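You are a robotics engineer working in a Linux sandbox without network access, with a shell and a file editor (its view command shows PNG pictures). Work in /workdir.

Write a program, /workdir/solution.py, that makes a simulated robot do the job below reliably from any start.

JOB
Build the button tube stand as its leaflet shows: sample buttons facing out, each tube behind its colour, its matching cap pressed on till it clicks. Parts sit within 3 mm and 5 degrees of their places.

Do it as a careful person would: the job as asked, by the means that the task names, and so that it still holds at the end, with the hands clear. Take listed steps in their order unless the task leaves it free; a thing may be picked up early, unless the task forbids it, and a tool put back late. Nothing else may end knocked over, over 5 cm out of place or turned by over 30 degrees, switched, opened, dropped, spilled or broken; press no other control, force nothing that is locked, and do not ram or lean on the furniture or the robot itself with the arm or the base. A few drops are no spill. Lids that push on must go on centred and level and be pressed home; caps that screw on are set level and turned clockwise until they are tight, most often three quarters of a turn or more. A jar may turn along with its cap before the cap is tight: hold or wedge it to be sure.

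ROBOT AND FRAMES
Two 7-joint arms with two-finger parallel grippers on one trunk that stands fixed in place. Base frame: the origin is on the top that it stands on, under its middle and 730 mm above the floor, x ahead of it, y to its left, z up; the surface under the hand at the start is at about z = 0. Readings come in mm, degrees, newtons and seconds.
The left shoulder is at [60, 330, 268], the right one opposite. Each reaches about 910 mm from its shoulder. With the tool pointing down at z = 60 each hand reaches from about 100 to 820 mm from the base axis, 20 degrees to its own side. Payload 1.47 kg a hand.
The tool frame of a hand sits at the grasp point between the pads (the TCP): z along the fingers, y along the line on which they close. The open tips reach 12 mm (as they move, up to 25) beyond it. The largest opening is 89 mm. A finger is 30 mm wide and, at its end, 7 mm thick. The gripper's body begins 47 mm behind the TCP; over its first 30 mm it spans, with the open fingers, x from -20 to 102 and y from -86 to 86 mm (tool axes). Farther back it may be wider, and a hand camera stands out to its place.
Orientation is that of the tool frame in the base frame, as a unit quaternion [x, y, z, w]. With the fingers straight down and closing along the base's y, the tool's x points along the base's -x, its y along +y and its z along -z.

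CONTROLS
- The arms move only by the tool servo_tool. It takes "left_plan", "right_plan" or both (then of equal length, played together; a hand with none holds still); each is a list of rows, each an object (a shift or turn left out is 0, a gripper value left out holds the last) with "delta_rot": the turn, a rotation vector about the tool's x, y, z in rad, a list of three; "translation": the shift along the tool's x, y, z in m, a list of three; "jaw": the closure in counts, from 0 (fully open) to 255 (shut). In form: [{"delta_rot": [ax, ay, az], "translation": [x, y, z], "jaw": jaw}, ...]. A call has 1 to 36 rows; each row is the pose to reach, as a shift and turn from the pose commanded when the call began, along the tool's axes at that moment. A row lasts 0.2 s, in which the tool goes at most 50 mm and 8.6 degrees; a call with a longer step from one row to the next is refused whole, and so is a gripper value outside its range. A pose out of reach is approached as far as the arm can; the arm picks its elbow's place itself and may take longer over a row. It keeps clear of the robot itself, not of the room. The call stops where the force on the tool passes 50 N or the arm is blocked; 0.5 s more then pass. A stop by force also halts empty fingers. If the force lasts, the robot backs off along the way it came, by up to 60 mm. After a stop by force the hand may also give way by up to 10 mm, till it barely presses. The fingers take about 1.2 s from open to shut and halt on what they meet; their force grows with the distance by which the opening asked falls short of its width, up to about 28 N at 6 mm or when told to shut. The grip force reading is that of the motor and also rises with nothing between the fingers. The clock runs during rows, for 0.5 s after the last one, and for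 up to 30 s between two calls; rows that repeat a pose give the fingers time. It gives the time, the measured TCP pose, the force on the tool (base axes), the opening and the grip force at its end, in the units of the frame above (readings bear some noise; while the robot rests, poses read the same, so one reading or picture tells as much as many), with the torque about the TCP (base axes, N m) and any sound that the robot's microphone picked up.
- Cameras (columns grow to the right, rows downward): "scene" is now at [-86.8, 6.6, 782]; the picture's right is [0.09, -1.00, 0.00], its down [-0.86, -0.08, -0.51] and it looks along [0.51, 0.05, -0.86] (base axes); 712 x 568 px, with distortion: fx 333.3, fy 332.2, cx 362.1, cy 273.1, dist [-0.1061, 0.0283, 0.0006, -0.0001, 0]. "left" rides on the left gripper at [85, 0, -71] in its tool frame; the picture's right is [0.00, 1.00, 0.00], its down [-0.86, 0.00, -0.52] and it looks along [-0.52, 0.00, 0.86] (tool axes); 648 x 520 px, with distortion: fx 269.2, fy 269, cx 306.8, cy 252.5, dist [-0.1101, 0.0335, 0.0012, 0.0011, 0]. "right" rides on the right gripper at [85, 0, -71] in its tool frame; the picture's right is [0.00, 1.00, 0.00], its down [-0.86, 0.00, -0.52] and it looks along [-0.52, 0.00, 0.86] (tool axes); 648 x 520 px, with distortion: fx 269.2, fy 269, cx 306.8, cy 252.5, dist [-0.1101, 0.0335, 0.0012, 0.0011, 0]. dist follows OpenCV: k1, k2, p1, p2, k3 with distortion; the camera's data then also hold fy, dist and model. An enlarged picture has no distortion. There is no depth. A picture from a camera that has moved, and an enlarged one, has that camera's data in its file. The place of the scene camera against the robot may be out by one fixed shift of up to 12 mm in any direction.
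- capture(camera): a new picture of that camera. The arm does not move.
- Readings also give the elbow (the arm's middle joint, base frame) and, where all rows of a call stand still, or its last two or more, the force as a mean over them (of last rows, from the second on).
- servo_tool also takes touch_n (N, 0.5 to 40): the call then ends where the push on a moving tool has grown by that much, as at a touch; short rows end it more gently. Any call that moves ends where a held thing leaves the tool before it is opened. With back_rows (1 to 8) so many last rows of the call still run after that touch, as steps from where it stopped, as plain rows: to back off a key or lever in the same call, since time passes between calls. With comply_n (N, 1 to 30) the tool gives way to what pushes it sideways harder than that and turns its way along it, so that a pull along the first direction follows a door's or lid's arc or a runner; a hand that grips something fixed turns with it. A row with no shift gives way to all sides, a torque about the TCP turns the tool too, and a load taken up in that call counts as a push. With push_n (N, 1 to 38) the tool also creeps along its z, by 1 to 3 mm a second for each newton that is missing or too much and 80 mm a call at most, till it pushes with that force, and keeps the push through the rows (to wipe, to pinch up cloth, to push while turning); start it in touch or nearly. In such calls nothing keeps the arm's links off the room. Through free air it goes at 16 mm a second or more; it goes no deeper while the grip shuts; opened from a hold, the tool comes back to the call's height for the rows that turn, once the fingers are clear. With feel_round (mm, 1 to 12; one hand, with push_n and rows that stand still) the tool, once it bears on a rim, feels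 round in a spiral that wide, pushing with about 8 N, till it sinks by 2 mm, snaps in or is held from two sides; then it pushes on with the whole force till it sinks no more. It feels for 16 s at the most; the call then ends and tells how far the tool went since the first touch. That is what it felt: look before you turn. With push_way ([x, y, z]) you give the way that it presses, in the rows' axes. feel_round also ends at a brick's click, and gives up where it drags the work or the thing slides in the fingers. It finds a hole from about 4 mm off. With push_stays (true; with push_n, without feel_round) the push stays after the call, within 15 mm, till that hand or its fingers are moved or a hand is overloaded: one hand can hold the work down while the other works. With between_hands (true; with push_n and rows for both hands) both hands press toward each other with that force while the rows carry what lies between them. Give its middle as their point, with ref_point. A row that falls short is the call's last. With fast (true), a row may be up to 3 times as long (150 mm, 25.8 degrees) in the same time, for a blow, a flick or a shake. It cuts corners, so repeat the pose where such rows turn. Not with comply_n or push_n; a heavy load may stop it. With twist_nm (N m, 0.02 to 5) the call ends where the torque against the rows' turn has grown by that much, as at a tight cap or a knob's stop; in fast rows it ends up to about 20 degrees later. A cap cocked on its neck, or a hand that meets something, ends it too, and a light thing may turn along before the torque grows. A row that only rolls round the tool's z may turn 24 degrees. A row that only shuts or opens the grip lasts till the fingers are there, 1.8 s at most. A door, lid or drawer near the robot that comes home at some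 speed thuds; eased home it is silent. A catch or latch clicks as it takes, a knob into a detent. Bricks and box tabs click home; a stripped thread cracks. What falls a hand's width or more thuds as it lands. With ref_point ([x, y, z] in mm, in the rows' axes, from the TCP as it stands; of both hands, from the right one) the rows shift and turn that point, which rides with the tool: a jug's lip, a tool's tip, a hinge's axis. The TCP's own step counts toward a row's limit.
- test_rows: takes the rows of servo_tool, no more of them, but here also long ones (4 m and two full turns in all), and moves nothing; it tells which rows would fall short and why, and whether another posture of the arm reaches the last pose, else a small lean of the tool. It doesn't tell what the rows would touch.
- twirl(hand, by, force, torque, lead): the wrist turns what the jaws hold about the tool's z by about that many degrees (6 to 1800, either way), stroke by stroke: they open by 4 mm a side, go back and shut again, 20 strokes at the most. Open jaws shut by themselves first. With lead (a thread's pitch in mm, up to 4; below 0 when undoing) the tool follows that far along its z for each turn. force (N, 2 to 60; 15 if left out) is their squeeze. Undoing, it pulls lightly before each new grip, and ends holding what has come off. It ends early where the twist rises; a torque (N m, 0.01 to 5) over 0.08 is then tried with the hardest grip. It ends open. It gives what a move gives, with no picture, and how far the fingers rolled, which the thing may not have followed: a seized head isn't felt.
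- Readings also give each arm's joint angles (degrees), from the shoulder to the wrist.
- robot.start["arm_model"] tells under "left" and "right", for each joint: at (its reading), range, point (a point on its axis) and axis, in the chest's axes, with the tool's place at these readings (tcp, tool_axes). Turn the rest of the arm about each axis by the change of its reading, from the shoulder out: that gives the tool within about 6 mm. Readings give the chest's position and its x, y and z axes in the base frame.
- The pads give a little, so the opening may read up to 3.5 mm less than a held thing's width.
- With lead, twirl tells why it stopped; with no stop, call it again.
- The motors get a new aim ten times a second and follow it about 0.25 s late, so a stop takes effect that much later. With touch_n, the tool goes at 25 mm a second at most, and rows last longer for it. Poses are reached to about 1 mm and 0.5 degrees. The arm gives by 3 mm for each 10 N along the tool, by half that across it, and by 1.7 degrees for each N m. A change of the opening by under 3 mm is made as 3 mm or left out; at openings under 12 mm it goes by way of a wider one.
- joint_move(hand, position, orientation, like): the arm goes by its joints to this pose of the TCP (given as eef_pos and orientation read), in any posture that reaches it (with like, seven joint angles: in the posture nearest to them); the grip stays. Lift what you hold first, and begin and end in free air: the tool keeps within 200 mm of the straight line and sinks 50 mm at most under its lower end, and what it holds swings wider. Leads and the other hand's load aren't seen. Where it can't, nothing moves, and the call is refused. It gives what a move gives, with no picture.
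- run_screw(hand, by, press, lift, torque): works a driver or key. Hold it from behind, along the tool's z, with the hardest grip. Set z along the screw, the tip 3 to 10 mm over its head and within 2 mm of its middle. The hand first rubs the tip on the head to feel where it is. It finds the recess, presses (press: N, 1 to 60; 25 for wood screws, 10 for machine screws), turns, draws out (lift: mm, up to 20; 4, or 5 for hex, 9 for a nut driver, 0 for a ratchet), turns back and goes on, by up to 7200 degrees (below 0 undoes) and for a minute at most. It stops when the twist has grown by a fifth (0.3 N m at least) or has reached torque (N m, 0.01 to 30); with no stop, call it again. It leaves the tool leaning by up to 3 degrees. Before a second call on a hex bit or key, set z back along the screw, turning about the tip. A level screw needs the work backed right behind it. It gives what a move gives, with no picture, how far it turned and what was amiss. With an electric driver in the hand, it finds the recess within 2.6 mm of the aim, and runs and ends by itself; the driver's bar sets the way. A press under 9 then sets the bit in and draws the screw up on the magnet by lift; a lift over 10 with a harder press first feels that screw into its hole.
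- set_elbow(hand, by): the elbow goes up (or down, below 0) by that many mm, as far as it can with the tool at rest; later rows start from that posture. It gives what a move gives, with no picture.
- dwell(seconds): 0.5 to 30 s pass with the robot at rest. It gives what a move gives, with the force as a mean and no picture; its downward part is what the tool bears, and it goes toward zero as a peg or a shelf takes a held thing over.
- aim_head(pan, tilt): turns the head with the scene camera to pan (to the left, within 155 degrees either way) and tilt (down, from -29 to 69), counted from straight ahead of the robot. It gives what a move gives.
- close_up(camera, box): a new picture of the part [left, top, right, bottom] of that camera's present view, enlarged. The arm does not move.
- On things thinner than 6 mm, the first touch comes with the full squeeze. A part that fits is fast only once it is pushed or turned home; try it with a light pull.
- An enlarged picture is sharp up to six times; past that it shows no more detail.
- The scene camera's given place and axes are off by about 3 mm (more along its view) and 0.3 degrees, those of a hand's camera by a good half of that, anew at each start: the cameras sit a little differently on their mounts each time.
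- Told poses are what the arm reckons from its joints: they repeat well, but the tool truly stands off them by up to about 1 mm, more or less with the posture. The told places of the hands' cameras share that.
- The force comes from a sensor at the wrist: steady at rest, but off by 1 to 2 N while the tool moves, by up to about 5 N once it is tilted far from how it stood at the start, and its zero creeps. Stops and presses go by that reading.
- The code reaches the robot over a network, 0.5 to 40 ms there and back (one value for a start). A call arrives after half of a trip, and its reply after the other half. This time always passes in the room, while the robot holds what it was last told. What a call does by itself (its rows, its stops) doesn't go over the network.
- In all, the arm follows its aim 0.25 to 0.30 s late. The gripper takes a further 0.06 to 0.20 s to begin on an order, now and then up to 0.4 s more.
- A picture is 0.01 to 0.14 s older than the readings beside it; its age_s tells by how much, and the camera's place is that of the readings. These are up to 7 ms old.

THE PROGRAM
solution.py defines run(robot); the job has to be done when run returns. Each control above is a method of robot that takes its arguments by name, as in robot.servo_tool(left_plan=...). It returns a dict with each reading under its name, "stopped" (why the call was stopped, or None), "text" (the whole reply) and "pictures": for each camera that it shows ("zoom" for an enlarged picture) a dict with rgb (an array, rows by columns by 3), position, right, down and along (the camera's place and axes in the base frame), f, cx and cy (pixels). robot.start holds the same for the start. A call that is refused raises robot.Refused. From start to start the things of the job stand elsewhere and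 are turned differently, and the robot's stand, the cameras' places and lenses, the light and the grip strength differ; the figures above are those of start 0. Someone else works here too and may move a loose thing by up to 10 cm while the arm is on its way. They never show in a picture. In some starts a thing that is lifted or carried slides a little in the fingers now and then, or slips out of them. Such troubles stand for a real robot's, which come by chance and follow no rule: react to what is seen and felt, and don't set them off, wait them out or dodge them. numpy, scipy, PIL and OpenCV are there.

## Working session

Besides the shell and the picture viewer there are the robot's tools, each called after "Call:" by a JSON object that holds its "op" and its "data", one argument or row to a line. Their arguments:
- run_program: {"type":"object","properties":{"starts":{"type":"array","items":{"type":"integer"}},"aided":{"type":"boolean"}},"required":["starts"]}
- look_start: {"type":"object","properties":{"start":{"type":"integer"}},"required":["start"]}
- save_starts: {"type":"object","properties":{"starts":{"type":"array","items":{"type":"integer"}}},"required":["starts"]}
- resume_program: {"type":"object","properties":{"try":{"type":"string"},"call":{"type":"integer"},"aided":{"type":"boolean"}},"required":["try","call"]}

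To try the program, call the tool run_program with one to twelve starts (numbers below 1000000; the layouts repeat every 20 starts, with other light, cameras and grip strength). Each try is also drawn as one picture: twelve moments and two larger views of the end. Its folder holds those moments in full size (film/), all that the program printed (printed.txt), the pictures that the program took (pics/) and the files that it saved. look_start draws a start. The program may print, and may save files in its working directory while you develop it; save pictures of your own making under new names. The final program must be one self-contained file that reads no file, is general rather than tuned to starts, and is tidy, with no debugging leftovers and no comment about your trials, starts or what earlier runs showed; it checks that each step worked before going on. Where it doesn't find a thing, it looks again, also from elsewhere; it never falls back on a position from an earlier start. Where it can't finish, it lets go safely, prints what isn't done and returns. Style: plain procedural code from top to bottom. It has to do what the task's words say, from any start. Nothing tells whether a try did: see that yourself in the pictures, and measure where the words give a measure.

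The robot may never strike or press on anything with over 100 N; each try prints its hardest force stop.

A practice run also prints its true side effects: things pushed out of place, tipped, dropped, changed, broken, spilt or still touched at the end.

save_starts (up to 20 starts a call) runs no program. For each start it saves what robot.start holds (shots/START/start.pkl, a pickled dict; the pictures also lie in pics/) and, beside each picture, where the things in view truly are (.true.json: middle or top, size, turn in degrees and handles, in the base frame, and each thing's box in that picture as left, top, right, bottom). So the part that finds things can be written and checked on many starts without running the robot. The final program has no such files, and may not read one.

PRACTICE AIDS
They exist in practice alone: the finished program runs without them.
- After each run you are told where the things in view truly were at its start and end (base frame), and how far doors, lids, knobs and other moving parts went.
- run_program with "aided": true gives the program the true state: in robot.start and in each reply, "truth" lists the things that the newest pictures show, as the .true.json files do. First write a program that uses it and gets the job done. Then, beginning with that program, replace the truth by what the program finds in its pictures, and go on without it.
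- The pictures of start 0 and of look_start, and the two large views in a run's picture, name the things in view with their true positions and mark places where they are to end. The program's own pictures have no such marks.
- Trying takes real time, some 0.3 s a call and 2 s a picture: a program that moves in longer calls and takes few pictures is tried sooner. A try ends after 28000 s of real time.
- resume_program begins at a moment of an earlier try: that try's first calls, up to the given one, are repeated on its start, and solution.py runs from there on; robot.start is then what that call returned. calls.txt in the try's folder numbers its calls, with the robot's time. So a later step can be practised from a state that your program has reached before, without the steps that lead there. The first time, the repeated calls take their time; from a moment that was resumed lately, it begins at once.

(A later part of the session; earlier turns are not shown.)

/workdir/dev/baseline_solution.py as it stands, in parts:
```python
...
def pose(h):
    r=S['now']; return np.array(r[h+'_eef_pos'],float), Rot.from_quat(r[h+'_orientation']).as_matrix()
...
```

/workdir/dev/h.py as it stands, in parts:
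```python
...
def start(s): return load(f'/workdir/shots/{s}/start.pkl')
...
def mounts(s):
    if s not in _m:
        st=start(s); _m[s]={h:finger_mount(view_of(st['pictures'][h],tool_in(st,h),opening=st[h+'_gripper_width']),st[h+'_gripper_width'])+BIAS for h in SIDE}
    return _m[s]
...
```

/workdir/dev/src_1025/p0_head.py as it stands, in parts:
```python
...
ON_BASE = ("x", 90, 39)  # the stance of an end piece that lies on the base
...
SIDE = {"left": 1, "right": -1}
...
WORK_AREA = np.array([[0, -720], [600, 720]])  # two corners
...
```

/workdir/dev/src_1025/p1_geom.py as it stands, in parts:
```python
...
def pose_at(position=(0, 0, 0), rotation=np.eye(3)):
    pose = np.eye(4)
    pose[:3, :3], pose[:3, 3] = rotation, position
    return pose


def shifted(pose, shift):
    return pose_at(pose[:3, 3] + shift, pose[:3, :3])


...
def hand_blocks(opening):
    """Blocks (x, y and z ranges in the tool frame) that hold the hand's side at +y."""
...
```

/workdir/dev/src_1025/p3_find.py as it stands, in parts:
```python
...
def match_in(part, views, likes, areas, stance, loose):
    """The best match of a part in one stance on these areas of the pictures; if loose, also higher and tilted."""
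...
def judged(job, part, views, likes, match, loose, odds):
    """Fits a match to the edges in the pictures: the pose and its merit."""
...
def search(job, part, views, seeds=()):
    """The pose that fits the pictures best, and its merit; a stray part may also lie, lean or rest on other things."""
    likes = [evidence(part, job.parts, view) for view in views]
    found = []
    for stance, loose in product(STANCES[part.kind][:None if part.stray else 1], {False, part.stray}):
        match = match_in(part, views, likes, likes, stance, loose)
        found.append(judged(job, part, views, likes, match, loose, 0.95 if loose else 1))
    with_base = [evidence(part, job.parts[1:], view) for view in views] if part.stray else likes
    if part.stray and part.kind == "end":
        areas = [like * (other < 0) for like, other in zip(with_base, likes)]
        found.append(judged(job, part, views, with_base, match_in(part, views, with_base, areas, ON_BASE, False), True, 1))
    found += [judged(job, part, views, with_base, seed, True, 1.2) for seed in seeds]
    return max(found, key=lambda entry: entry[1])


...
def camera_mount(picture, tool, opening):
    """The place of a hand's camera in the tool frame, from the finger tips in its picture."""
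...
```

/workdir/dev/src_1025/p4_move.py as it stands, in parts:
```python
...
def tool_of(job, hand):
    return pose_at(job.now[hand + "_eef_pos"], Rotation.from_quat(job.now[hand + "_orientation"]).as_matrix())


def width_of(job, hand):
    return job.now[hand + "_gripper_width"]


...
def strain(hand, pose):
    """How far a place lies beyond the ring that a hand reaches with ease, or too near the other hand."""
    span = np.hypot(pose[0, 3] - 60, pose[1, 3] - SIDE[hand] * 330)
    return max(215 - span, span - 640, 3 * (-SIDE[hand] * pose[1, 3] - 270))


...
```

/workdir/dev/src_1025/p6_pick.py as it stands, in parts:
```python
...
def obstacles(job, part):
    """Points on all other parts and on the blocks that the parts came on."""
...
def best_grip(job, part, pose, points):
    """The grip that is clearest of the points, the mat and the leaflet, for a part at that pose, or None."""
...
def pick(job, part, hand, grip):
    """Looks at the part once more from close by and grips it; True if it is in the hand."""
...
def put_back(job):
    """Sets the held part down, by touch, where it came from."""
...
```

```bash
cd /workdir && cat src/p5_look.py src/p6_pick.py
```

```text
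# ---------------------------------------------------------------- looking round

def look(job, hand):
    picture = command(job, "capture", camera=hand)["pictures"][hand]
    return view_of(picture, tool_of(job, hand), job.mounts[hand], width_of(job, hand))


def look_down(job, place, height, heading=180, hand=None):
    """A picture from a hand over that place."""
    tool = pose_at((np.clip(place[0], 230, 500), place[1], height), downward(heading))
    hand = hand or hand_for(tool)
    travel(job, hand, tool, 88)
    return look(job, hand)


def overview(job, place, half_sizes):
    """The scene camera's enlarged picture of the room round a place."""
    for hand in SIDE:
        park(job, hand)
    corners = project(job.scene, place + np.array(list(product((-1, 1), repeat=3))) * half_sizes)
    size = np.array(job.scene.rgb.shape[1::-1])
    box = np.r_[np.clip(corners.min(0), 0, size - 60), np.clip(corners.max(0), 60, size)]
    view = view_of(command(job, "close_up", camera="scene", box=list(box))["pictures"]["zoom"])
    view.eye += job.scene_shift
    return view


def look_over(job, middle):
    """Pictures of the whole kit from above, and last one from the head."""
    views = [look_down(job, middle + (0, y, 0), 260) for y in ACROSS]
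    return views + [overview(job, (*middle[:2], 40), (180, max(ACROSS) + 100, 50))]


def look_round(job, place):
    """Pictures of a place from its four sides."""
    hand = hand_for(pose_at(place))
    views = [look_down(job, place + downward(heading) @ (35, 0, 0), 220, heading, hand)
             for heading in (90, 180, 270)[::SIDE[hand]]]
    return views + [overview(job, (*place[:2], 40), (150, 200, 50))]


def middle_of(job):
    return job.base.pose[:3, 3] + (100, 0, 0)


def leaflet(job):
    """The room that the leaflet may take up, leaning back behind the kit."""
    return joined([prism(oblong(10, 460, (5, 0)), 0, 310, 12, pose_at(job.back, spin("y", 30)))])


def find_base(job):
    """Finds the base with the scene camera, turning the head if need be."""
    for pan in (None, 0, 35, -35):
        if pan is not None:
            command(job, "aim_head", pan=pan, tilt=58)
        job.scene = view_of(command(job, "capture", camera="scene")["pictures"]["scene"])
        pose, merit = search(job, job.base, [job.scene])
        if merit > FOUND["base"]:
            job.base.pose = pose
            return True
    return False


def align_cameras(job, views):
    """Measures the base with the hands' cameras and sets the scene camera's place by it."""
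    *from_hands, scene = views
    in_scene = job.base.pose = search(job, job.base, [scene])[0]
    job.base.pose = None if in_scene is None else track(job.base, [], from_hands, 8)
    if job.base.pose is None:
        return False
    in_scene = pose_at(in_scene[:3, 3], job.base.pose[:3, :3])
    in_scene = fit(model("base"), in_scene, [scene], [], [10, 10, 10, 0, 0, 0])
    job.scene_shift = (job.base.pose - in_scene)[:3, 3]
    scene.eye += job.scene_shift
    return True


def relocate(job, part, seeds=()):
    """Looks for a part round its last place, then all over the table, and again where it shows; True if found."""
    part.stray = not part.seated
    place = None if part.pose is None else part.pose[:3, 3]
    for attempt in range(5):
        views = look_over(job, middle_of(job) - (20 * attempt, 0, 0)) if place is None else look_round(job, place)
        for view in views:
            view.open &= ~covered(view, leaflet(job).solids)
        pose, merit = search(job, part, views, seeds)
        if merit > FOUND[part.kind] and place is not None and np.linalg.norm((pose[:3, 3] - place)[:2]) < 70:
            set_pose(job, part, pose)
            return True
        place = pose[:3, 3] if merit > FOUND[part.kind] * (0.6 if place is None else 1) else None
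    print("I can't find the", part.name)
    return False


def set_pose(job, part, pose):
    """Notes a part's pose; the parts of the stand move as one."""
    if not part.seated:
        part.pose = pose
        return
    change = pose @ np.linalg.inv(part.pose)
    for other in job.parts:
        if other.seated:
            other.pose = change @ other.pose


def read_samples(job):
    """Gives each tube and cap the place behind the sample button of its colour."""
    strip = job.strip
    views = [overview(job, strip.pose[:3, 3], (60, 160, 30))]
    for _ in range(2):
        colours, matches = samples_on(strip.pose, views)
        if np.sort(matches)[1] > 0.25:
            for part in job.parts:
                if part.kind in ROUND:
                    part.seat[1, 3] = ROW[colours.index(part.colour)]
            return True
        views += [look_down(job, carry_points(strip.pose, (x, 0, 0)) - (85, 0, 0), 200) for x in (-90, 90)]
        strip.pose = right_way_round(strip, strip.pose, views)
    print("I can't tell the sample buttons apart")
    return False


def survey(job):
    """Finds all parts and works out their seats."""
    for hand in SIDE:
        park(job, hand)
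    for _ in range(2):
        views = find_base(job) and look_over(job, middle_of(job))
        if views and align_cameras(job, views):
            break
    else:
        print("I can't find the base")
        return False
    for part in sorted(job.parts[1:], key=lambda part: part.kind in ("end", "tube")):
        pose, merit = search(job, part, views)
        if merit > FOUND[part.kind]:
            part.pose = pose
        elif not relocate(job, part):
            return False
        part.home = part.pose
    first, second = job.ends
    if (first.pose - second.pose)[:3, 3] @ job.base.pose[:3, 1] < 0:
        first.seat, second.seat = second.seat, first.seat
    job.back = np.array([job.strip.pose[0, 3] + 50, middle_of(job)[1], 0])
    return read_samples(job)


# ---------------------------------------------------------------- choosing a grip

def obstacles(job, part):
    """Points on all other parts and on the blocks that the parts came on."""
    points = [carry_points(other.pose, body(other.kind)) for other in job.parts if other is not part]
    for other in job.parts:
        size, places = RESTS.get(other.kind, (None, []))
        points += [carry_points(at_height(other.home, MAT + 6), outside(size) + (0, y, 0)) for y in places]
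    return np.vstack(points)


def background(job):
    """Points on the leaflet, and on the wall that it leans against, with room for the wrist."""
    slope = [(0.58 * z, y, z) for y in range(-225, 226, 15) for z in range(0, 200, 13)]
    wall = [(115, y, z) for y in range(-600, 601, 30) for z in range(200, 500, 30)]
    return job.back + np.array(slope + wall)


def hand_points(tool, opening):
    return carry_points(tool, block_model(hand_blocks(opening), 8).edges[:, 0])


def clearance(tool, opening, points):
    """How far the hand stays from the points, on its way in along its fingers too."""
    local = (points - tool[:3, 3]) @ tool[:3, :3]
    x, y, z = local[:, 0], np.abs(local[:, 1]), local[:, 2]
    gaps = [np.maximum(0, [np.maximum(xs[0] - x, x - xs[1]), y - ys[1], z - zs[1]]) for xs, ys, zs in hand_blocks(opening)]
    return np.linalg.norm(gaps, axis=1).min(initial=100)


def new_grip(pose, width, opening, by_top):
    """A way to take a part, with the tool's pose in the part's frame."""
    return SimpleNamespace(pose=pose, width=width, opening=opening, by_top=by_top)


def top_grips(kind):
    """The grips in which a part can be set into the stand."""
    handling = HANDLING[kind]
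    return [new_grip(pose_at(handling.point, downward(heading)), handling.width, handling.opening, True)
            for heading in handling.headings]


def side_grips(kind):
    """Grips for a part that has fallen over; fingers and camera leave its top free for the other hand."""
    if kind in LONG:
        frames = [pose_at((0, y, 0), spin("y", angle)) for y in (-75, -100, -125) for angle in (90, -90)]
    else:
        frames = [pose_at((0, 0, z), spin("x", 90)) for z in ((-14, -24, -34) if kind == "tube" else (-14,))]
        frames += [pose_at((0, 0, -6), spin("x", 180))] * (kind == "cap")
    grips = []
    for frame, turn in product(frames, range(0, 360, 15 if kind in ROUND else 180 if kind in LONG else 90)):
        frame = pose_at(rotation=spin("z", turn)) @ frame
        width, _, thickness = np.ptp(body(kind) @ frame[:3, :3], axis=0)
        depth = tip_reach(width) + (0.5 - thickness / 2 if thickness < 40 else 8)
        grips.append(new_grip(frame @ pose_at((0, 0, depth), downward(90)), width, width + 14, False))
    return grips


def best_grip(job, part, pose, points):
    """The grip that is clearest of the points, the mat and the leaflet, for a part at that pose, or None."""
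    points = points[np.linalg.norm(points - pose[:3, 3], axis=1) < 300]
    behind = background(job)
    floor = 0.5 + MAT * (carry_points(pose, body(part.kind))[:, 2].min() > MAT / 2)
    ranked = []
    for grip, over in product(top_grips(part.kind) + side_grips(part.kind), (0, 180)[:1 + (part.kind == "tube")]):
        start = pose @ pose_at(rotation=spin("x", over))
        tool = start @ grip.pose
        if lean(tool, -1) > 55 or clearance(tool, grip.width, behind) == 0:
            continue
        back = max(0, floor - hand_points(tool, grip.width)[:, 2].min()) / -tool[2, 2]
        tool = tool @ pose_at((0, 0, -back))
        merit = 10 * grip.by_top + min(clearance(tool, grip.opening, behind), 10) / 3 - lean(tool, -1) / 10 - back / 2
        merit -= np.clip(abs(heading_of(tool) - 180) - 90, 0, 32) / 4 + abs(heading_of(tool) - 90) / 100
        merit -= 6 * sum(gap(tool, other)[0] < 10 and gap(tool, other)[1] < 25 for other in part.failed_grips)
        wrist, seat = tool @ pose_at(WRIST), seat_of(job, part)
        reach, hand = min((max(strain(hand, wrist), strain(hand if grip.by_top else OTHER[hand], seat)), hand)
                          for hand in SIDE)
        merit -= max(reach, 0) / 10
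        for opening in (grip.opening, grip.width + 5) * int(back < 10):
            room = clearance(tool, opening, points)
            choice = new_grip(grip.pose @ pose_at((0, 0, -back)), grip.width, opening, grip.by_top)
            choice.start, choice.room, choice.hand = start, room, hand
            choice.merit = merit + min(room, 10) - 30 * (room < 1) - 0.7 * (grip.opening - opening)
            ranked.append(choice)
    return max(ranked, key=lambda choice: choice.merit, default=None)


# ---------------------------------------------------------------- taking and carrying a part

def close_on(job, hand, part, grip):
    """Goes in from the hover and shuts the fingers on a part; True if they hold something of its width."""
    move(job, hand, part.pose @ grip.pose, touch_n=6)
    short = (np.linalg.inv(part.pose @ grip.pose) @ tool_of(job, hand))[2, 3]
    if short > -7:
        set_jaws(job, hand, 0)
        if abs(width_of(job, hand) - grip.width) < 3.5:
            held = np.linalg.inv(grip.pose @ pose_at((0, 0, short)))
            job.hold = SimpleNamespace(hand=hand, part=part, pose=held, width=grip.width, by_top=grip.by_top,
                                       origin=tool_of(job, hand))
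            return True
        set_jaws(job, hand, grip.opening)
    move(job, hand, part.pose @ grip.pose @ pose_at((0, 0, -HOVER)))
    return False


def let_go(job, hold):
    if job.hold is hold:
        job.hold = None
    set_jaws(job, hold.hand, 15 if hold.width < 11 else hold.width + 14)
    move(job, hold.hand, job.aims[hold.hand] @ pose_at((0, 0, -HOVER - 10)), 20)


def pick(job, part, hand, grip):
    """Looks at the part once more from close by and grips it; True if it is in the hand."""
    hover = grip.pose @ pose_at((0, 0, -HOVER))
    if travel(job, hand, part.pose @ hover, grip.opening):
        pose = track(part, job.parts, [look(job, hand)])
        if pose is not None and gap(pose, part.pose)[0] < 10:
            part.pose = pose
            move(job, hand, pose @ hover)
            if close_on(job, hand, part, grip):
                return True
    part.failed_grips.append(part.pose @ grip.pose)
    return False


def still_held(job):
    """Keeps the held part's pose up to date, and notes when it has slipped out."""
    hold = job.hold
    hold.part.pose = tool_of(job, hold.hand) @ hold.pose
    if "left the tool" in (job.now["stopped"] or "") or abs(width_of(job, hold.hand) - hold.width) > 3.5:
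        command(job, "dwell", seconds=1)
    if width_of(job, hold.hand) < 3:
        print("The", hold.part.name, "slipped out")
        let_go(job, hold)
    return job.hold is not None


def carry(job, pose, mover=move, **options):
    """Takes the held part to that pose; True if it got there and is still held."""
    arrived = mover(job, job.hold.hand, pose @ np.linalg.inv(job.hold.pose), **options)
    return still_held(job) and arrived


def carrying_height(job, part, start, end):
    """The height at which the part passes over all that stands near the way between two poses."""
    points = obstacles(job, part)
    start, way = start[:2, 3], (end - start)[:2, 3]
    along = np.clip((points[:, :2] - start) @ way / (way @ way + 1), 0, 1)
    near = np.linalg.norm(points[:, :2] - start - along[:, None] * way, axis=1) < max(SIZES[part.kind][:2]) / 2 + 25
    below = -(body(part.kind) @ part.pose[2, :3]).min()
    return np.max(points[near, 2], initial=MAT + 22) + 17 + max(below, SIZES[part.kind][2] / 2)


def turn_in_free_air(job, rotation):
    part = job.hold.part
    return (carry(job, at_height(part.pose, FREE_AIR[2]), step=30)
            and carry(job, pose_at(FREE_AIR, part.pose[:3, :3]), step=30)
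            and carry(job, pose_at(FREE_AIR, rotation), swing))


def convey(job, stops, least=0):
    """Lifts the held part and takes it, over all that is in the way, to above these poses in turn."""
    part = job.hold.part
    if gap(part.pose, stops[0])[1] > 100 or lean(job.aims[job.hold.hand], -1) > 30:
        if not turn_in_free_air(job, stops[0][:3, :3]):
            return False
    height = max(least, *(carrying_height(job, part, *leg) for leg in zip([part.pose] + stops, stops)))
    return (carry(job, at_height(part.pose, height), step=20)
            and all(carry(job, at_height(stop, height), step=30) for stop in stops))


def measure_hold(job, view):
    """Measures how the part sits between the fingers, which centre it but may let it slide down."""
    part, axes = job.hold.part, view.tool[:3, :3]
    shape, ranked = model(part.kind), []
    edge_on = part.kind == "strip" and job.hold.by_top  # then its slide doesn't show, and is felt later
    for down in range(0, 1 if edge_on else 19, 2):
        start = shifted(view.tool @ job.hold.pose, axes @ (0, 0, down))
        pose = fit(shape, start, [view], [], [1, 0.1, 0.7 if down else 0.3, 0.05, 0.2, 0.05], axes)
        score = scores_of(part.kind, pose[None], [view], [likeness(view, part.colour)])[0]
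        ranked.append((support(shape, pose, [view], [], axes[:, 1]) * (score + 0.15) * (1 if down else 1.45), pose))
    part.pose = max(ranked, key=lambda entry: entry[0])[1]
    job.hold.pose = np.linalg.inv(view.tool) @ part.pose


def hand_over(job):
    """Passes the held part to the other hand, which takes it by its top; True if that hand has it."""
    first, part = job.hold, job.hold.part
    taker, side, top = OTHER[first.hand], SIDE[first.hand], first.pose[:3, 2]
    tilt = np.degrees(np.arccos(np.clip(-top[2], -1, 1))) / 2
    tools = [spin("x", -side * tilt) @ downward(heading) for heading in (180, 90, 270, 0)]
    tool = max(tools, key=lambda tool: round(-side * (tool @ top)[1], 1))
    if not turn_in_free_air(job, tool @ first.pose[:3, :3]):
        return False
    giver = hand_points(job.aims[first.hand], first.width + 14)
    grip = max(top_grips(part.kind), key=lambda grip: min(clearance(part.pose @ grip.pose, grip.opening, giver), 12)
               + (part.pose @ grip.pose)[:3, 0] @ (1, 0, 0.5))
    hover = part.pose @ grip.pose @ pose_at((0, 0, -HOVER))
    swing(job, taker, shifted(hover, (0, -side * 90, 20)))
    if not (move(job, taker, hover, opening=grip.opening) and settle(job, taker, hover) and still_held(job)):
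        return False
    if not close_on(job, taker, part, grip):
        return False
    job.hold.origin = part.home @ grip.pose
    let_go(job, first)
    move(job, first.hand, shifted(job.aims[first.hand], (0, side * 90, 20)))
    park(job, first.hand)
    return still_held(job)


def held_by_top(job):
    """A tube's top is its open end: there the holes in the last button show dark, not hazy behind glass."""
    hold = job.hold
    if hold.by_top and hold.part.kind == "tube" and hold.part.stray:
        view = look(job, hold.hand)
        measure_hold(job, view)
        spots = [(x, y, 43) for size in range(1, 13) for x, y in circle(size, 6 * size)]
        shades = view.rgb[pixels_of(view, carry_points(hold.part.pose, spots))[0]].sum(1)
        if shades.min() > 0.6 * np.median(shades):
            hold.pose, hold.by_top = hold.pose @ pose_at(rotation=spin("x", 180)), False
    return hold.by_top


def at_end(job, part, frames, side):
    """The pose, in a long part's level frames, for a shut hand just off one end, clearest of all else."""
    points = np.vstack([obstacles(job, part), background(job)])
    end = np.linalg.inv(frames[0]) @ part.pose @ (0, side * SIZES[part.kind][1] / 2, 0, 1)
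    tips = pose_at((0, end[1] + np.sign(end[1]) * 23, max(end[2] - 8, MAT + 2 - frames[0][2, 3])))
    tools = [tips @ pose_at(rotation=spin("y", tilt) @ downward(heading)) @ pose_at((0, 0, -tip_reach(0)))
             for tilt in (0, -15, 15) for heading in (0, 180, 90, 270)]
    return max(tools, key=lambda tool: min(8, *(clearance(frame @ tool, 0, points) for frame in frames)))


def lift_by_ends(job, part):
    """Lifts a long part that no grip can reach between the shut fingers of both hands, onto the plate's blocks."""
    side = 1 if part.pose[1, 1] > 0 else -1
    start = pose_at(part.pose[:3, 3], level_axes(part.pose * side))
    goal = shifted(job.plate.home, (0, 0, np.ptp(body(part.kind) @ part.pose[2, :3]) / 2))
    goal[:3, :3] = spin("z", np.degrees(np.arctan(-goal[0, 1] / goal[1, 1])))
    height = max(start[2, 3] + 20, carrying_height(job, part, start, goal))
    for hand in SIDE:
        park(job, hand)
    ready = True
    for hand in SIDE:
        tool = start @ at_end(job, part, [start, goal], side * SIDE[hand])
        ready = ready and swing(job, hand, at_height(tool, TRAVEL + 50))
        if ready:
            move(job, hand, at_height(tool, TRAVEL), opening=0)
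            move(job, hand, tool, touch_n=5)
            ready = tool_of(job, hand)[2, 3] < tool[2, 3] + 6
    if ready:
        for hand in SIDE:
            move(job, hand, shifted(job.aims[hand], -SIDE[hand] * 8 * start[:3, 1]), touch_n=4)
        stops = [start, start, at_height(start, height), at_height(goal, height), goal]
        for here, there in zip(stops, stops[1:]):
            if not move_between_hands(job, here, there):
                break
            part.pose = there @ np.linalg.inv(here) @ part.pose
        for hand in SIDE:
            move(job, hand, shifted(job.aims[hand], SIDE[hand] * 16 * here[:3, 1]), touch_n=6)
    for hand in SIDE:
        park(job, hand)


def drag(job, part):
    """Presses the shut fingers on a part that no grip can reach, and drags or rolls it toward where one can."""
    points = obstacles(job, part)

    def prospect(heading):
        grips = [best_grip(job, part, shifted(part.pose, downward(heading) @ (far, 0, 0)), points) for far in (20, 50)]
        return sum(grip.merit if grip else -100 for grip in grips)

    heading = max(range(0, 360, 30), key=prospect)
    height = carry_points(part.pose, body(part.kind))[:, 2].max() + tip_reach(0)
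    tool = pose_at((*part.pose[:2, 3], height), downward(90 + (heading - 90) % 180))
    hand = hand_for(tool)
    if travel(job, hand, shifted(tool, (0, 0, 10)), 0):
        move(job, hand, shifted(tool, (0, 0, -30)), touch_n=4)
        move(job, hand, shifted(job.aims[hand], downward(heading) @ (26, 0, 0)), 2, push_n=5)
    park(job, hand)


def make_room(job, part):
    """Sets aside the nearest tube or cap that stands loose beside a part; False if there is none."""
    loose = [other for other in job.parts if other.kind in ROUND and not (other is part or other.seated)]
    other = min(loose, key=lambda other: gap(other.pose, part.pose)[0], default=None)
    if other is None or gap(other.pose, part.pose)[0] > 80:
        return False
    points = obstacles(job, other)
    grip = best_grip(job, other, other.pose, points)
    if grip and pick(job, other, grip.hand, grip):
        places = [shifted(job.hold.origin, (*(job.base.pose - other.pose)[:2, 3] + (x, y), 0))
                  for x in range(-40, 161, 25) for y in range(-375, 376, 25)]
        job.hold.origin = max(places, key=lambda place: min(-strain(grip.hand, place) + 50,
                                                            np.linalg.norm((points - place[:3, 3])[:, :2], axis=1).min()))
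        put_back(job)
    return True


def take(job, part):
    """Gets a part into a hand, in a grip in which it can be set in."""
    grip = best_grip(job, part, part.pose, obstacles(job, part))
    merit = grip.merit if grip else -100
    if part.kind == "strip" and merit < 0:
        lift_by_ends(job, part)
        return False
    if merit < -12:
        if not make_room(job, part):
            drag(job, part)
        return False
    part.pose = grip.start
    if not pick(job, part, grip.hand, grip):
        return False
    for _ in range(3):
        if held_by_top(job):
            return True
        if not (still_held(job) and hand_over(job)):
            break
    return False


def put_back(job):
    """Sets the held part down, by touch, where it came from."""
    part, origin = job.hold.part, job.hold.origin @ job.hold.pose
    park(job, OTHER[job.hold.hand])
    convey(job, [origin])
    if job.hold:
        carry(job, at_height(part.pose, origin[2, 3] - 15), step=20, touch_n=5)
    if job.hold:
        let_go(job, job.hold)
```

```bash
cd /workdir && cat src/p7_place.py src/p8_run.py
```

```text
# ---------------------------------------------------------------- setting a part in

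def seat_of(job, part):
    """Where the part belongs: on the base, in the plate's hole or on its tube, as these stand."""
    return part.carrier.pose @ np.linalg.inv(part.carrier.seat) @ part.seat


def seats_of(job, part):
    """The part's seat in all the turns that its shape allows."""
    turns = range(0, 360, 2 if part.kind in ROUND else 360 if part.kind == "strip" else 180)
    return [seat_of(job, part) @ pose_at(rotation=spin("z", turn)) for turn in turns]


def turned_seat(job, part):
    """The held part's seat, turned so that the hand has an easy heading and its camera sees the seat."""
    wanted = np.clip(heading_of(job.aims[job.hold.hand]), 100, 260)
    if part.kind in ROUND:
        wanted = (heading_of(job.base.pose) + 90) % 180
    return min(seats_of(job, part), key=lambda seat: abs(heading_of(seat @ np.linalg.inv(job.hold.pose)) - wanted))


def bring(job, part):
    """Takes the held part beside its seat, over the free mat as far as may be."""
    seat, axes = turned_seat(job, part), job.base.pose[:3, :3]
    beside = shifted(seat, axes @ (*HANDLING[part.kind].aside, 0))
    stops = [shifted(beside, axes @ (62, 0, 0))] * (part.kind in ROUND) + [beside]
    return convey(job, stops, seat[2, 3] + HANDLING[part.kind].depth + 8)


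def measure_stand(job, view):
    """Measures where the stand is; False if it is not seen."""
    frame = job.plate if job.plate.seated else job.base
    pose = track(frame, job.parts, [view], 1.5)
    if pose is not None:
        set_pose(job, frame, pose)
    return pose is not None


def feel_round(job, width):
    hand = job.hold.hand
    play(job, hand, [{}] * 2, job.aims[hand], push_n=8, feel_round=width)
    return still_held(job)


def lower_into(job, part, seat):
    """Lowers the held part by touch; on a rim it pushes harder, then feels round. True if its seat has it."""
    def height():
        return part.pose[2, 3] - seat[2, 3]

    for feels_left in (2, 1, 0):
        for force in (5, 12):
            if job.hold and height() > HOME[part.kind]:
                carry(job, at_height(job.aims[job.hold.hand] @ job.hold.pose, seat[2, 3] - 3), step=20, touch_n=force)
        before = height()
        if not (job.hold and feels_left and before > HOME[part.kind] and feel_round(job, 4) and height() < before - 2):
            break
    return job.hold is not None and height() < HANDLING[part.kind].depth - 4


def hook_in_strip(job, strip, seat):
    """Levels the strip on the base, dips a corner into the groove, draws that to the groove's side and end."""
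    end = np.sign(job.hold.pose[0, 1])
    corner = pose_at((-3, 140 * end, -22))

    def strip_at(back, along, up, pitch=0, roll=0):
        turn = spin("x", -pitch * end) @ spin("y", -roll)
        return seat @ corner @ pose_at((back, along * end, up), turn) @ np.linalg.inv(corner)

    if carry(job, strip_at(-10, 0, 45), step=20, touch_n=4):
        carry(job, strip_at(-10, 0, 8), step=20, touch_n=4)
    if not job.hold or strip.pose[2, 3] - seat[2, 3] > 36:
        return False
    job.hold.pose = np.linalg.inv(tool_of(job, job.hold.hand)) @ pose_at((*strip.pose[:2, 3], seat[2, 3] + 14), seat[:3, :3])
    if not carry(job, strip_at(3, -5, 19, 4, 12), settle, step=15):
        return False
    for way in ((2.5, -5, 11.5, 4, 12), (-1.5, -5, 11, 4, 12), (-0.7, -5, 6, 4, 0), (0, 3, 6, 4, 0), (0, 4, 2, 0, 0)):
        if job.hold:
            carry(job, strip_at(*way), step=10, touch_n=8)
    return job.hold is not None


def press_held_cap(job):
    """Presses the held cap till it clicks, and takes the load off again."""
    hand = job.hold.hand
    if "snap" not in job.heard:
        move(job, hand, shifted(job.aims[hand], (0, 0, -13)), 20, touch_n=22)
    if job.now[hand + "_wrist_force"][2] > 6:
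        move(job, hand, shifted(job.aims[hand], (0, 0, 3)))


def press_cap(job, cap):
    """Unless it has clicked, presses a cap that lies on its tube with the shut fingers; True if it has clicked."""
    if "snap" not in job.heard:
        above = pose_at((*seat_of(job, cap)[:2, 3], TRAVEL), downward(90))
        hand = hand_for(above)
        if travel(job, hand, above, 0):
            move(job, hand, at_height(above, seat_of(job, cap)[2, 3] + 20), 20, touch_n=32)
            move(job, hand, above, 20)
    return "snap" in job.heard


def set_in(job, part):
    """Sets the held part into its seat and lets go of it; True if it is felt and seen, or heard, to be home."""
    hand = job.hold.hand
    for _ in range(2):
        if not (job.hold and bring(job, part)):
            return False
        view = look(job, hand)
        measure_hold(job, view)
        if not measure_stand(job, view):
            return False
        if part.kind == "cap":
            tube = part.carrier
            tube.pose = fit(model("tube"), seat_of(job, tube), [view], solids_of(job.parts, tube), [1, 1, 0, 0, 0, 0])
        seat, job.heard = turned_seat(job, part), ""
        ready = carry(job, at_height(seat, part.pose[2, 3]), settle)
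        if ready and (part.kind != "strip" or hook_in_strip(job, part, seat)) and lower_into(job, part, seat):
            break
    else:
        return False
    if part.kind == "cap":
        press_held_cap(job)
        let_go(job, job.hold)
        return press_cap(job, part)
    let_go(job, job.hold)
    view = look(job, hand)
    return (part.pose[2, 3] - seat[2, 3] < HOME[part.kind] and measure_stand(job, view)
            and best_fit(part, job.parts, [view], [seat_of(job, part)], np.full(6, 0.6))[1] > SEEN[part.kind])


# ---------------------------------------------------------------- the job

def new_part(name, kind, colour, seat, carrier):
    """A part with its seat in the base's frame, and the part that carries it there."""
    return SimpleNamespace(name=name, kind=kind, colour=colour, seat=pose_at(seat), carrier=carrier,
                           pose=None, home=None, seated=carrier is None, stray=False, failed_grips=[])


def new_job(robot):
    """The parts in the leaflet's order, and what is known of the robot."""
    base = new_part("base", "base", "brown", (0, 0, 0), None)
    ends = [new_part("end piece", "end", "brown", (12, y, 35), base) for y in (153, -153)]
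    plate = new_part("holed plate", "plate", "brown", (12, 0, 57), base)
    strip = new_part("sample strip", "strip", "white", (-34, 0, 20), base)
    tubes = [new_part(colour + " tube", "tube", colour, (12, 0, 43), plate) for colour in COLOURS]
    caps = [new_part(tube.colour + " cap", "cap", tube.colour, (12, 0, 86), tube) for tube in tubes]
    job = SimpleNamespace(robot=robot, now=robot.start, heard="", hold=None, parked=set(), scene_shift=np.zeros(3), back=np.array([WORK_AREA[1, 0], 0, 0]),
                          base=base, ends=ends, plate=plate, strip=strip, parts=[base, *ends, plate, strip, *tubes, *caps])
    job.aims = {hand: tool_of(job, hand) for hand in SIDE}
    job.mounts = {hand: camera_mount(robot.start["pictures"][hand], job.aims[hand], width_of(job, hand)) for hand in SIDE}
    return job


def found_in_seat(job, part):
    distance, angle = min((gap(part.pose, seat) for seat in seats_of(job, part)), key=lambda both: both[1])
    if part.kind == "cap":
        return distance < 7 and angle < 15 and press_cap(job, part)
    return distance < 2.5 and angle < (1 if part.kind in LONG else 4)


def build_in(job, part):
    """Takes a part and sets it in; after a mishap, finds the stand and the part anew and tries again."""
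    job.heard = ""
    for _ in range(10):
        if take(job, part) and set_in(job, part):
            return True
        if job.hold:
            put_back(job)
        stand_found = measure_stand(job, look_down(job, middle_of(job) - (60, 0, 0), 220)) or relocate(job, job.base)
        if not (stand_found and relocate(job, part, [part.pose, seat_of(job, part)])):
            return False
        if found_in_seat(job, part):
            return True
    return False


def run(robot):
    job = new_job(robot)
    try:
        if survey(job):
            for part in job.parts[1:]:
                if not build_in(job, part):
                    break
                part.pose, part.seated = seat_of(job, part), True
    except robot.Refused as refusal:
        print("The robot refused a call:", refusal)
        if job.hold:
            put_back(job)
    for hand in SIDE:
        park(job, hand)
    missing = [part.name for part in job.parts if not part.seated]
    print("Not done: " + ", ".join(missing) if missing else "The stand is built.")
```

```bash
cd /workdir && cat dev/wrap.py && awk 'length>120 {print FILENAME": "FNR": "length}' src/*.py; cat dev/lg.py | head -60
```

```text
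# ======== dev wrapper
import warnings as _w; _w.simplefilter('ignore')
import pickle as _pk, builtins as _bi, time as _tm, traceback as _tb
np.set_printoptions(precision=2,suppress=True,linewidth=220)
_log=open('log.txt','w'); _D={'n':0,'T':{},'job':None,'tag':''}
def _p(*a): _bi.print(*a,file=_log,flush=True)
def _e(p): return Rotation.from_matrix(p[:3,:3]).as_euler('xyz',degrees=True)
def _tn(part): return {'base':'tube stand base','plate':'holed plate','strip':'sample strip','end':'end piece','tube':part.colour+' button tube','cap':part.colour+' tube cap'}[part.kind]
def _truth(part,pose=None):
    pose=part.pose if pose is None else pose
    L=[t for t in _D.get('truth',[]) if t['name']==_tn(part)]
    if not L or pose is None: return None
    return min(L,key=lambda t:np.linalg.norm(pose[:3,3]-t['centre']))
def _err(part,pose=None):
    pose=part.pose if pose is None else pose
    t=_truth(part,pose)
    if t is None: return 'no truth'
    c=carry_points(pose,(-2,0,0)) if part.kind=='strip' else pose[:3,3]
    return f"err {c-t['centre']} yaw {(_e(pose)[2]-t['yaw'])%180-90 if part.kind not in ROUND else 0:.2f} tilt {lean(pose):.1f}/{t['tilt']}"
_command=command
def command(job,control,**a):
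    _D['job']=job
    if job.now['clock']>_D.get('cap',1300): raise SystemError('time cap')
    try: r=_command(job,control,**a)
    except Exception as x: _p('   REFUSED',control,str(x)[:300]); raise
    _D['calls']=_D.get('calls',0)+1
    if 'truth' in r and control in('capture','close_up'): _D['truth']=r['truth']
    if control in('capture','close_up'):
        _D['n']+=1; pic=dict(list(r['pictures'].values())[0]); cam=a['camera']
        who=[f.name for f in _tb.extract_stack()][-8:-1]; who=(['x']+[w for w in who if w not in('look','overview','look_down','g','run','take','look_over','look_round','<listcomp>')])[-1]
        st={k:v for k,v in vars(job).items() if k not in('robot','scene','now')}
        st['now']={k:v for k,v in job.now.items() if k not in('pictures','text','truth','arm_model')}
        name=f"{_D['n']:03d}_{_D['tag']}_{who}_{cam}"
        _pk.dump({'pic':pic,'cam':cam,'job':st,'truth':r.get('truth'),'part':_D.get('index')},open(name+'.pkl','wb')); _p('   pic',_D['calls'],name)
    elif 'left_eef_pos' in r:
        hs=[h for h in SIDE if h+'_plan' in a or a.get('hand')==h]
        for h in hs:
            t=tool_of(job,h); o={k:v for k,v in a.items() if k in('touch_n','feel_round','push_n')}
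            _p(f"  {_D['calls']} {h[0]} {r['clock']} {control[:5]} at {t[:3,3]} hd {heading_of(t):.1f} ln {lean(t,-1):.1f} F {r[h+'_wrist_force']} w {width_of(job,h)} J {np.round(r[h+'_joint angles']).astype(int)}",o or '',(r['stopped'] or '')[:70],r.get('heard',''))
    return r
def _wrap(name,after):
    f=globals()[name]
    def g(*a,**k):
        r=f(*a,**k)
        try: after(r,*a,**k)
        except Exception: _p('LOGERR',_tb.format_exc())
        return r
    globals()[name]=g
_wrap('search',lambda r,job,part,*a,**k:_p('   search',part.name,f'merit {r[1]:.2f}',None if r[0] is None else (r[0][:3,3],_e(r[0])),_err(part,r[0])))
_wrap('track',lambda r,part,parts,views,*a,**k:_p('   track',part.name,*(('!! None',) if r is None else (f'sup {support(model(part.kind),r,views,solids_of(parts,part)):.2f} moved',(r-part.pose)[:3,3],_err(part,r)))))
_wrap('measure_hold',lambda r,job,v:_p('   hold',job.hold.part.name,job.hold.pose[:3,3],_err(job.hold.part)))
_wrap('read_samples',lambda r,job:_p('   samples',r,'shift',job.scene_shift,job.mounts))
for _n in('take','set_in','relocate','lower_into','pick','found_in_seat'): _wrap(_n,lambda r,job,part,*a,_n=_n:None if r and _n not in('relocate','found_in_seat') else _p('   !!',_n,part.name,r))
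_wrap('best_grip',lambda r,job,part,*a:None if not part.stray or 'prospect' in [f.name for f in _tb.extract_stack()] else _p('   grip',r and (r.by_top,r.opening,round(r.room,1),round(r.merit,1))))
_wrap('held_by_top',lambda r,job:_p('   by_top',r) if job.hold.part.stray else None)
_wrap('lift_by_ends',lambda r,job,part:_p('   !! lift_by_ends'))
_wrap('drag',lambda r,job,part:_p('   !! drag'))
_wrap('make_room',lambda r,job,part:_p('   !! make_room',r))
_wrap('hand_over',lambda r,job:_p('   !! hand_over',r))
_wrap('set_in',lambda r,job,part,*a:_p('   check',part.name,r,_err(part,seat_of(job,part))))
_wrap('feel_round',lambda r,job,w:_p('   RIM',_D['tag']))
def print(*a): _p('   PRINT',*a); _bi.print(*a)
_build_in=build_in
def build_in(job,part):
    _D['tag']=part.name.replace(' ','_'); _D['index']=[p is part for p in job.parts].index(True); _p('==',part.name)
    return _build_in(job,part)
_run=run
def run(robot):
    try: _run(robot)
    except Exception: _p('CRASH',_tb.format_exc()); _bi.print('CRASH',_tb.format_exc()[-300:]); return
    _D['tag']='final'; job=_D['job']; command(job,'close_up',camera='scene',box=[float(v) for v in np.r_[project(job.scene,job.base.pose[:3,3])-[110,80],project(job.scene,job.base.pose[:3,3])+[110,50]]])
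src/p3_find.py: 83: 123
src/p6_pick.py: 29: 123
src/p6_pick.py: 298: 122
src/p7_place.py: 75: 125
src/p8_run.py: 19: 155
src/p8_run.py: 20: 123
src/p8_run.py: 22: 122
import sys,re
for d in sys.argv[1:]:
    print('####',d); t=open(d+'/log.txt').read(); 
    for blk in t.split('\n== ')[1:]:
        L=blk.split('\n'); out=[]
        for l in L[1:]:
            l=re.sub(r'\s+',' ',l.replace('array','')).strip()
            if l.startswith('search'):
                m=re.search(r'merit (\S+) \(\(\[(.*?)\]\).*?(err \[.*?\]|no truth)(?: yaw (\S+) tilt (\S+))?',l)
                if m: out.append(f"S{m[1]}@{[round(float(v)) for v in m[2].split(',')]} e{[round(float(v)) for v in m[3][5:-1].split()] if m[3][0]=='e' else '?'} t{m[5]}".replace(', ',','))
                else: out.append('S-none')
            elif 'DROP' in l: out.append('DROP')
            elif l.startswith('track') and 'None' in l: out.append('notrack:'+l.split()[-3])
            elif l.startswith('!! pick'): out.append('PICKFAIL')
            elif l.startswith('!! hand_over'): out.append('HO:'+l[-5:].strip())
            elif l.startswith('!! lift_by'): out.append('LIFT')
            elif l.startswith('!! drag'): out.append('DRAG')
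            elif l.startswith('!! make_room True'): out.append('ROOM')
            elif l.startswith('RIM'): out.append('RIM')
            elif l.startswith('!! lower'): out.append('LOWERFAIL')
            elif l.startswith('!! found_in_seat') and 'True' in l: out.append('INSEAT')
            elif l.startswith('check'): out.append('OK' if ' True ' in l else 'x')
            elif 'left the tool' in l: out.append('SLIP')
            elif 'passed its limit' in l or 'blocked' in l or 'REFUSED' in l or 'CRASH' in l: out.append('<<'+l[:5]+l[l.find('stopped'):][:60]+'>>')
        if out!=['OK']: print(L[0]+':',' '.join(out))
```

```bash
cd /workdir && python - <<'E'
import re
def sub(f,a,b):
    s=open(f).read(); assert s.count(a)==1,(f,a,s.count(a)); open(f,'w').write(s.replace(a,b))
sub('src/p3_find.py','''        found.append(judged(job, part, views, with_base, match_in(part, views, with_base, areas, ON_BASE, False), True, 1))
''','''        match = match_in(part, views, with_base, areas, ON_BASE, False)
        found.append(judged(job, part, views, with_base, match, True, 1))
''')
sub('src/p6_pick.py','''    gaps = [np.maximum(0, [np.maximum(xs[0] - x, x - xs[1]), y - ys[1], z - zs[1]]) for xs, ys, zs in hand_blocks(opening)]
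''','''    gaps = [np.maximum(0, [np.maximum(xs[0] - x, x - xs[1]), y - ys[1], z - zs[1]])
            for xs, ys, zs in hand_blocks(opening)]
''')
sub('src/p6_pick.py','''    points = obstacles(job, other)
    grip = best_grip(job, other, other.pose, points)
    if grip and pick(job, other, grip.hand, grip):
        places = [shifted(job.hold.origin, (*(job.base.pose - other.pose)[:2, 3] + (x, y), 0))
                  for x in range(-40, 161, 25) for y in range(-375, 376, 25)]
        job.hold.origin = max(places, key=lambda place: min(-strain(grip.hand, place) + 50,
                                                            np.linalg.norm((points - place[:3, 3])[:, :2], axis=1).min()))
        put_back(job)
''','''    points = obstacles(job, other)
    grip = best_grip(job, other, other.pose, points)

    def freedom(place):
        return min(50 - strain(grip.hand, place), np.linalg.norm((points - place[:3, 3])[:, :2], axis=1).min())

    if grip and pick(job, other, grip.hand, grip):
        places = [shifted(job.hold.origin, (*(job.base.pose - other.pose)[:2, 3] + (x, y), 0))
                  for x in range(-40, 161, 25) for y in range(-375, 376, 25)]
        job.hold.origin = max(places, key=freedom)
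        put_back(job)
''')
sub('src/p7_place.py','''    job.hold.pose = np.linalg.inv(tool_of(job, job.hold.hand)) @ pose_at((*strip.pose[:2, 3], seat[2, 3] + 14), seat[:3, :3])
''','''    on_base = pose_at((*strip.pose[:2, 3], seat[2, 3] + 14), seat[:3, :3])
    job.hold.pose = np.linalg.inv(tool_of(job, job.hold.hand)) @ on_base
''')
s=open('src/p8_run.py').read()
a=s.index('    job = SimpleNamespace(robot=robot'); b=s.index('    return job\n')
s=s[:a]+'''    job = SimpleNamespace(robot=robot, now=robot.start, heard="", hold=None, parked=set(), aims={}, mounts={},
                          scene=None, scene_shift=np.zeros(3), back=np.array([WORK_AREA[1, 0], 0, 0]),
                          base=base, ends=ends, plate=plate, strip=strip,
                          parts=[base, *ends, plate, strip, *tubes, *caps])
    for hand in SIDE:
        job.aims[hand] = tool_of(job, hand)
        job.mounts[hand] = camera_mount(robot.start["pictures"][hand], job.aims[hand], width_of(job, hand))
'''+s[b:]
open('src/p8_run.py','w').write(s)
E
awk 'length>120 {print FILENAME": "FNR": "length}' src/*.py; ./mk.sh && echo ok
```

```text
ok
```

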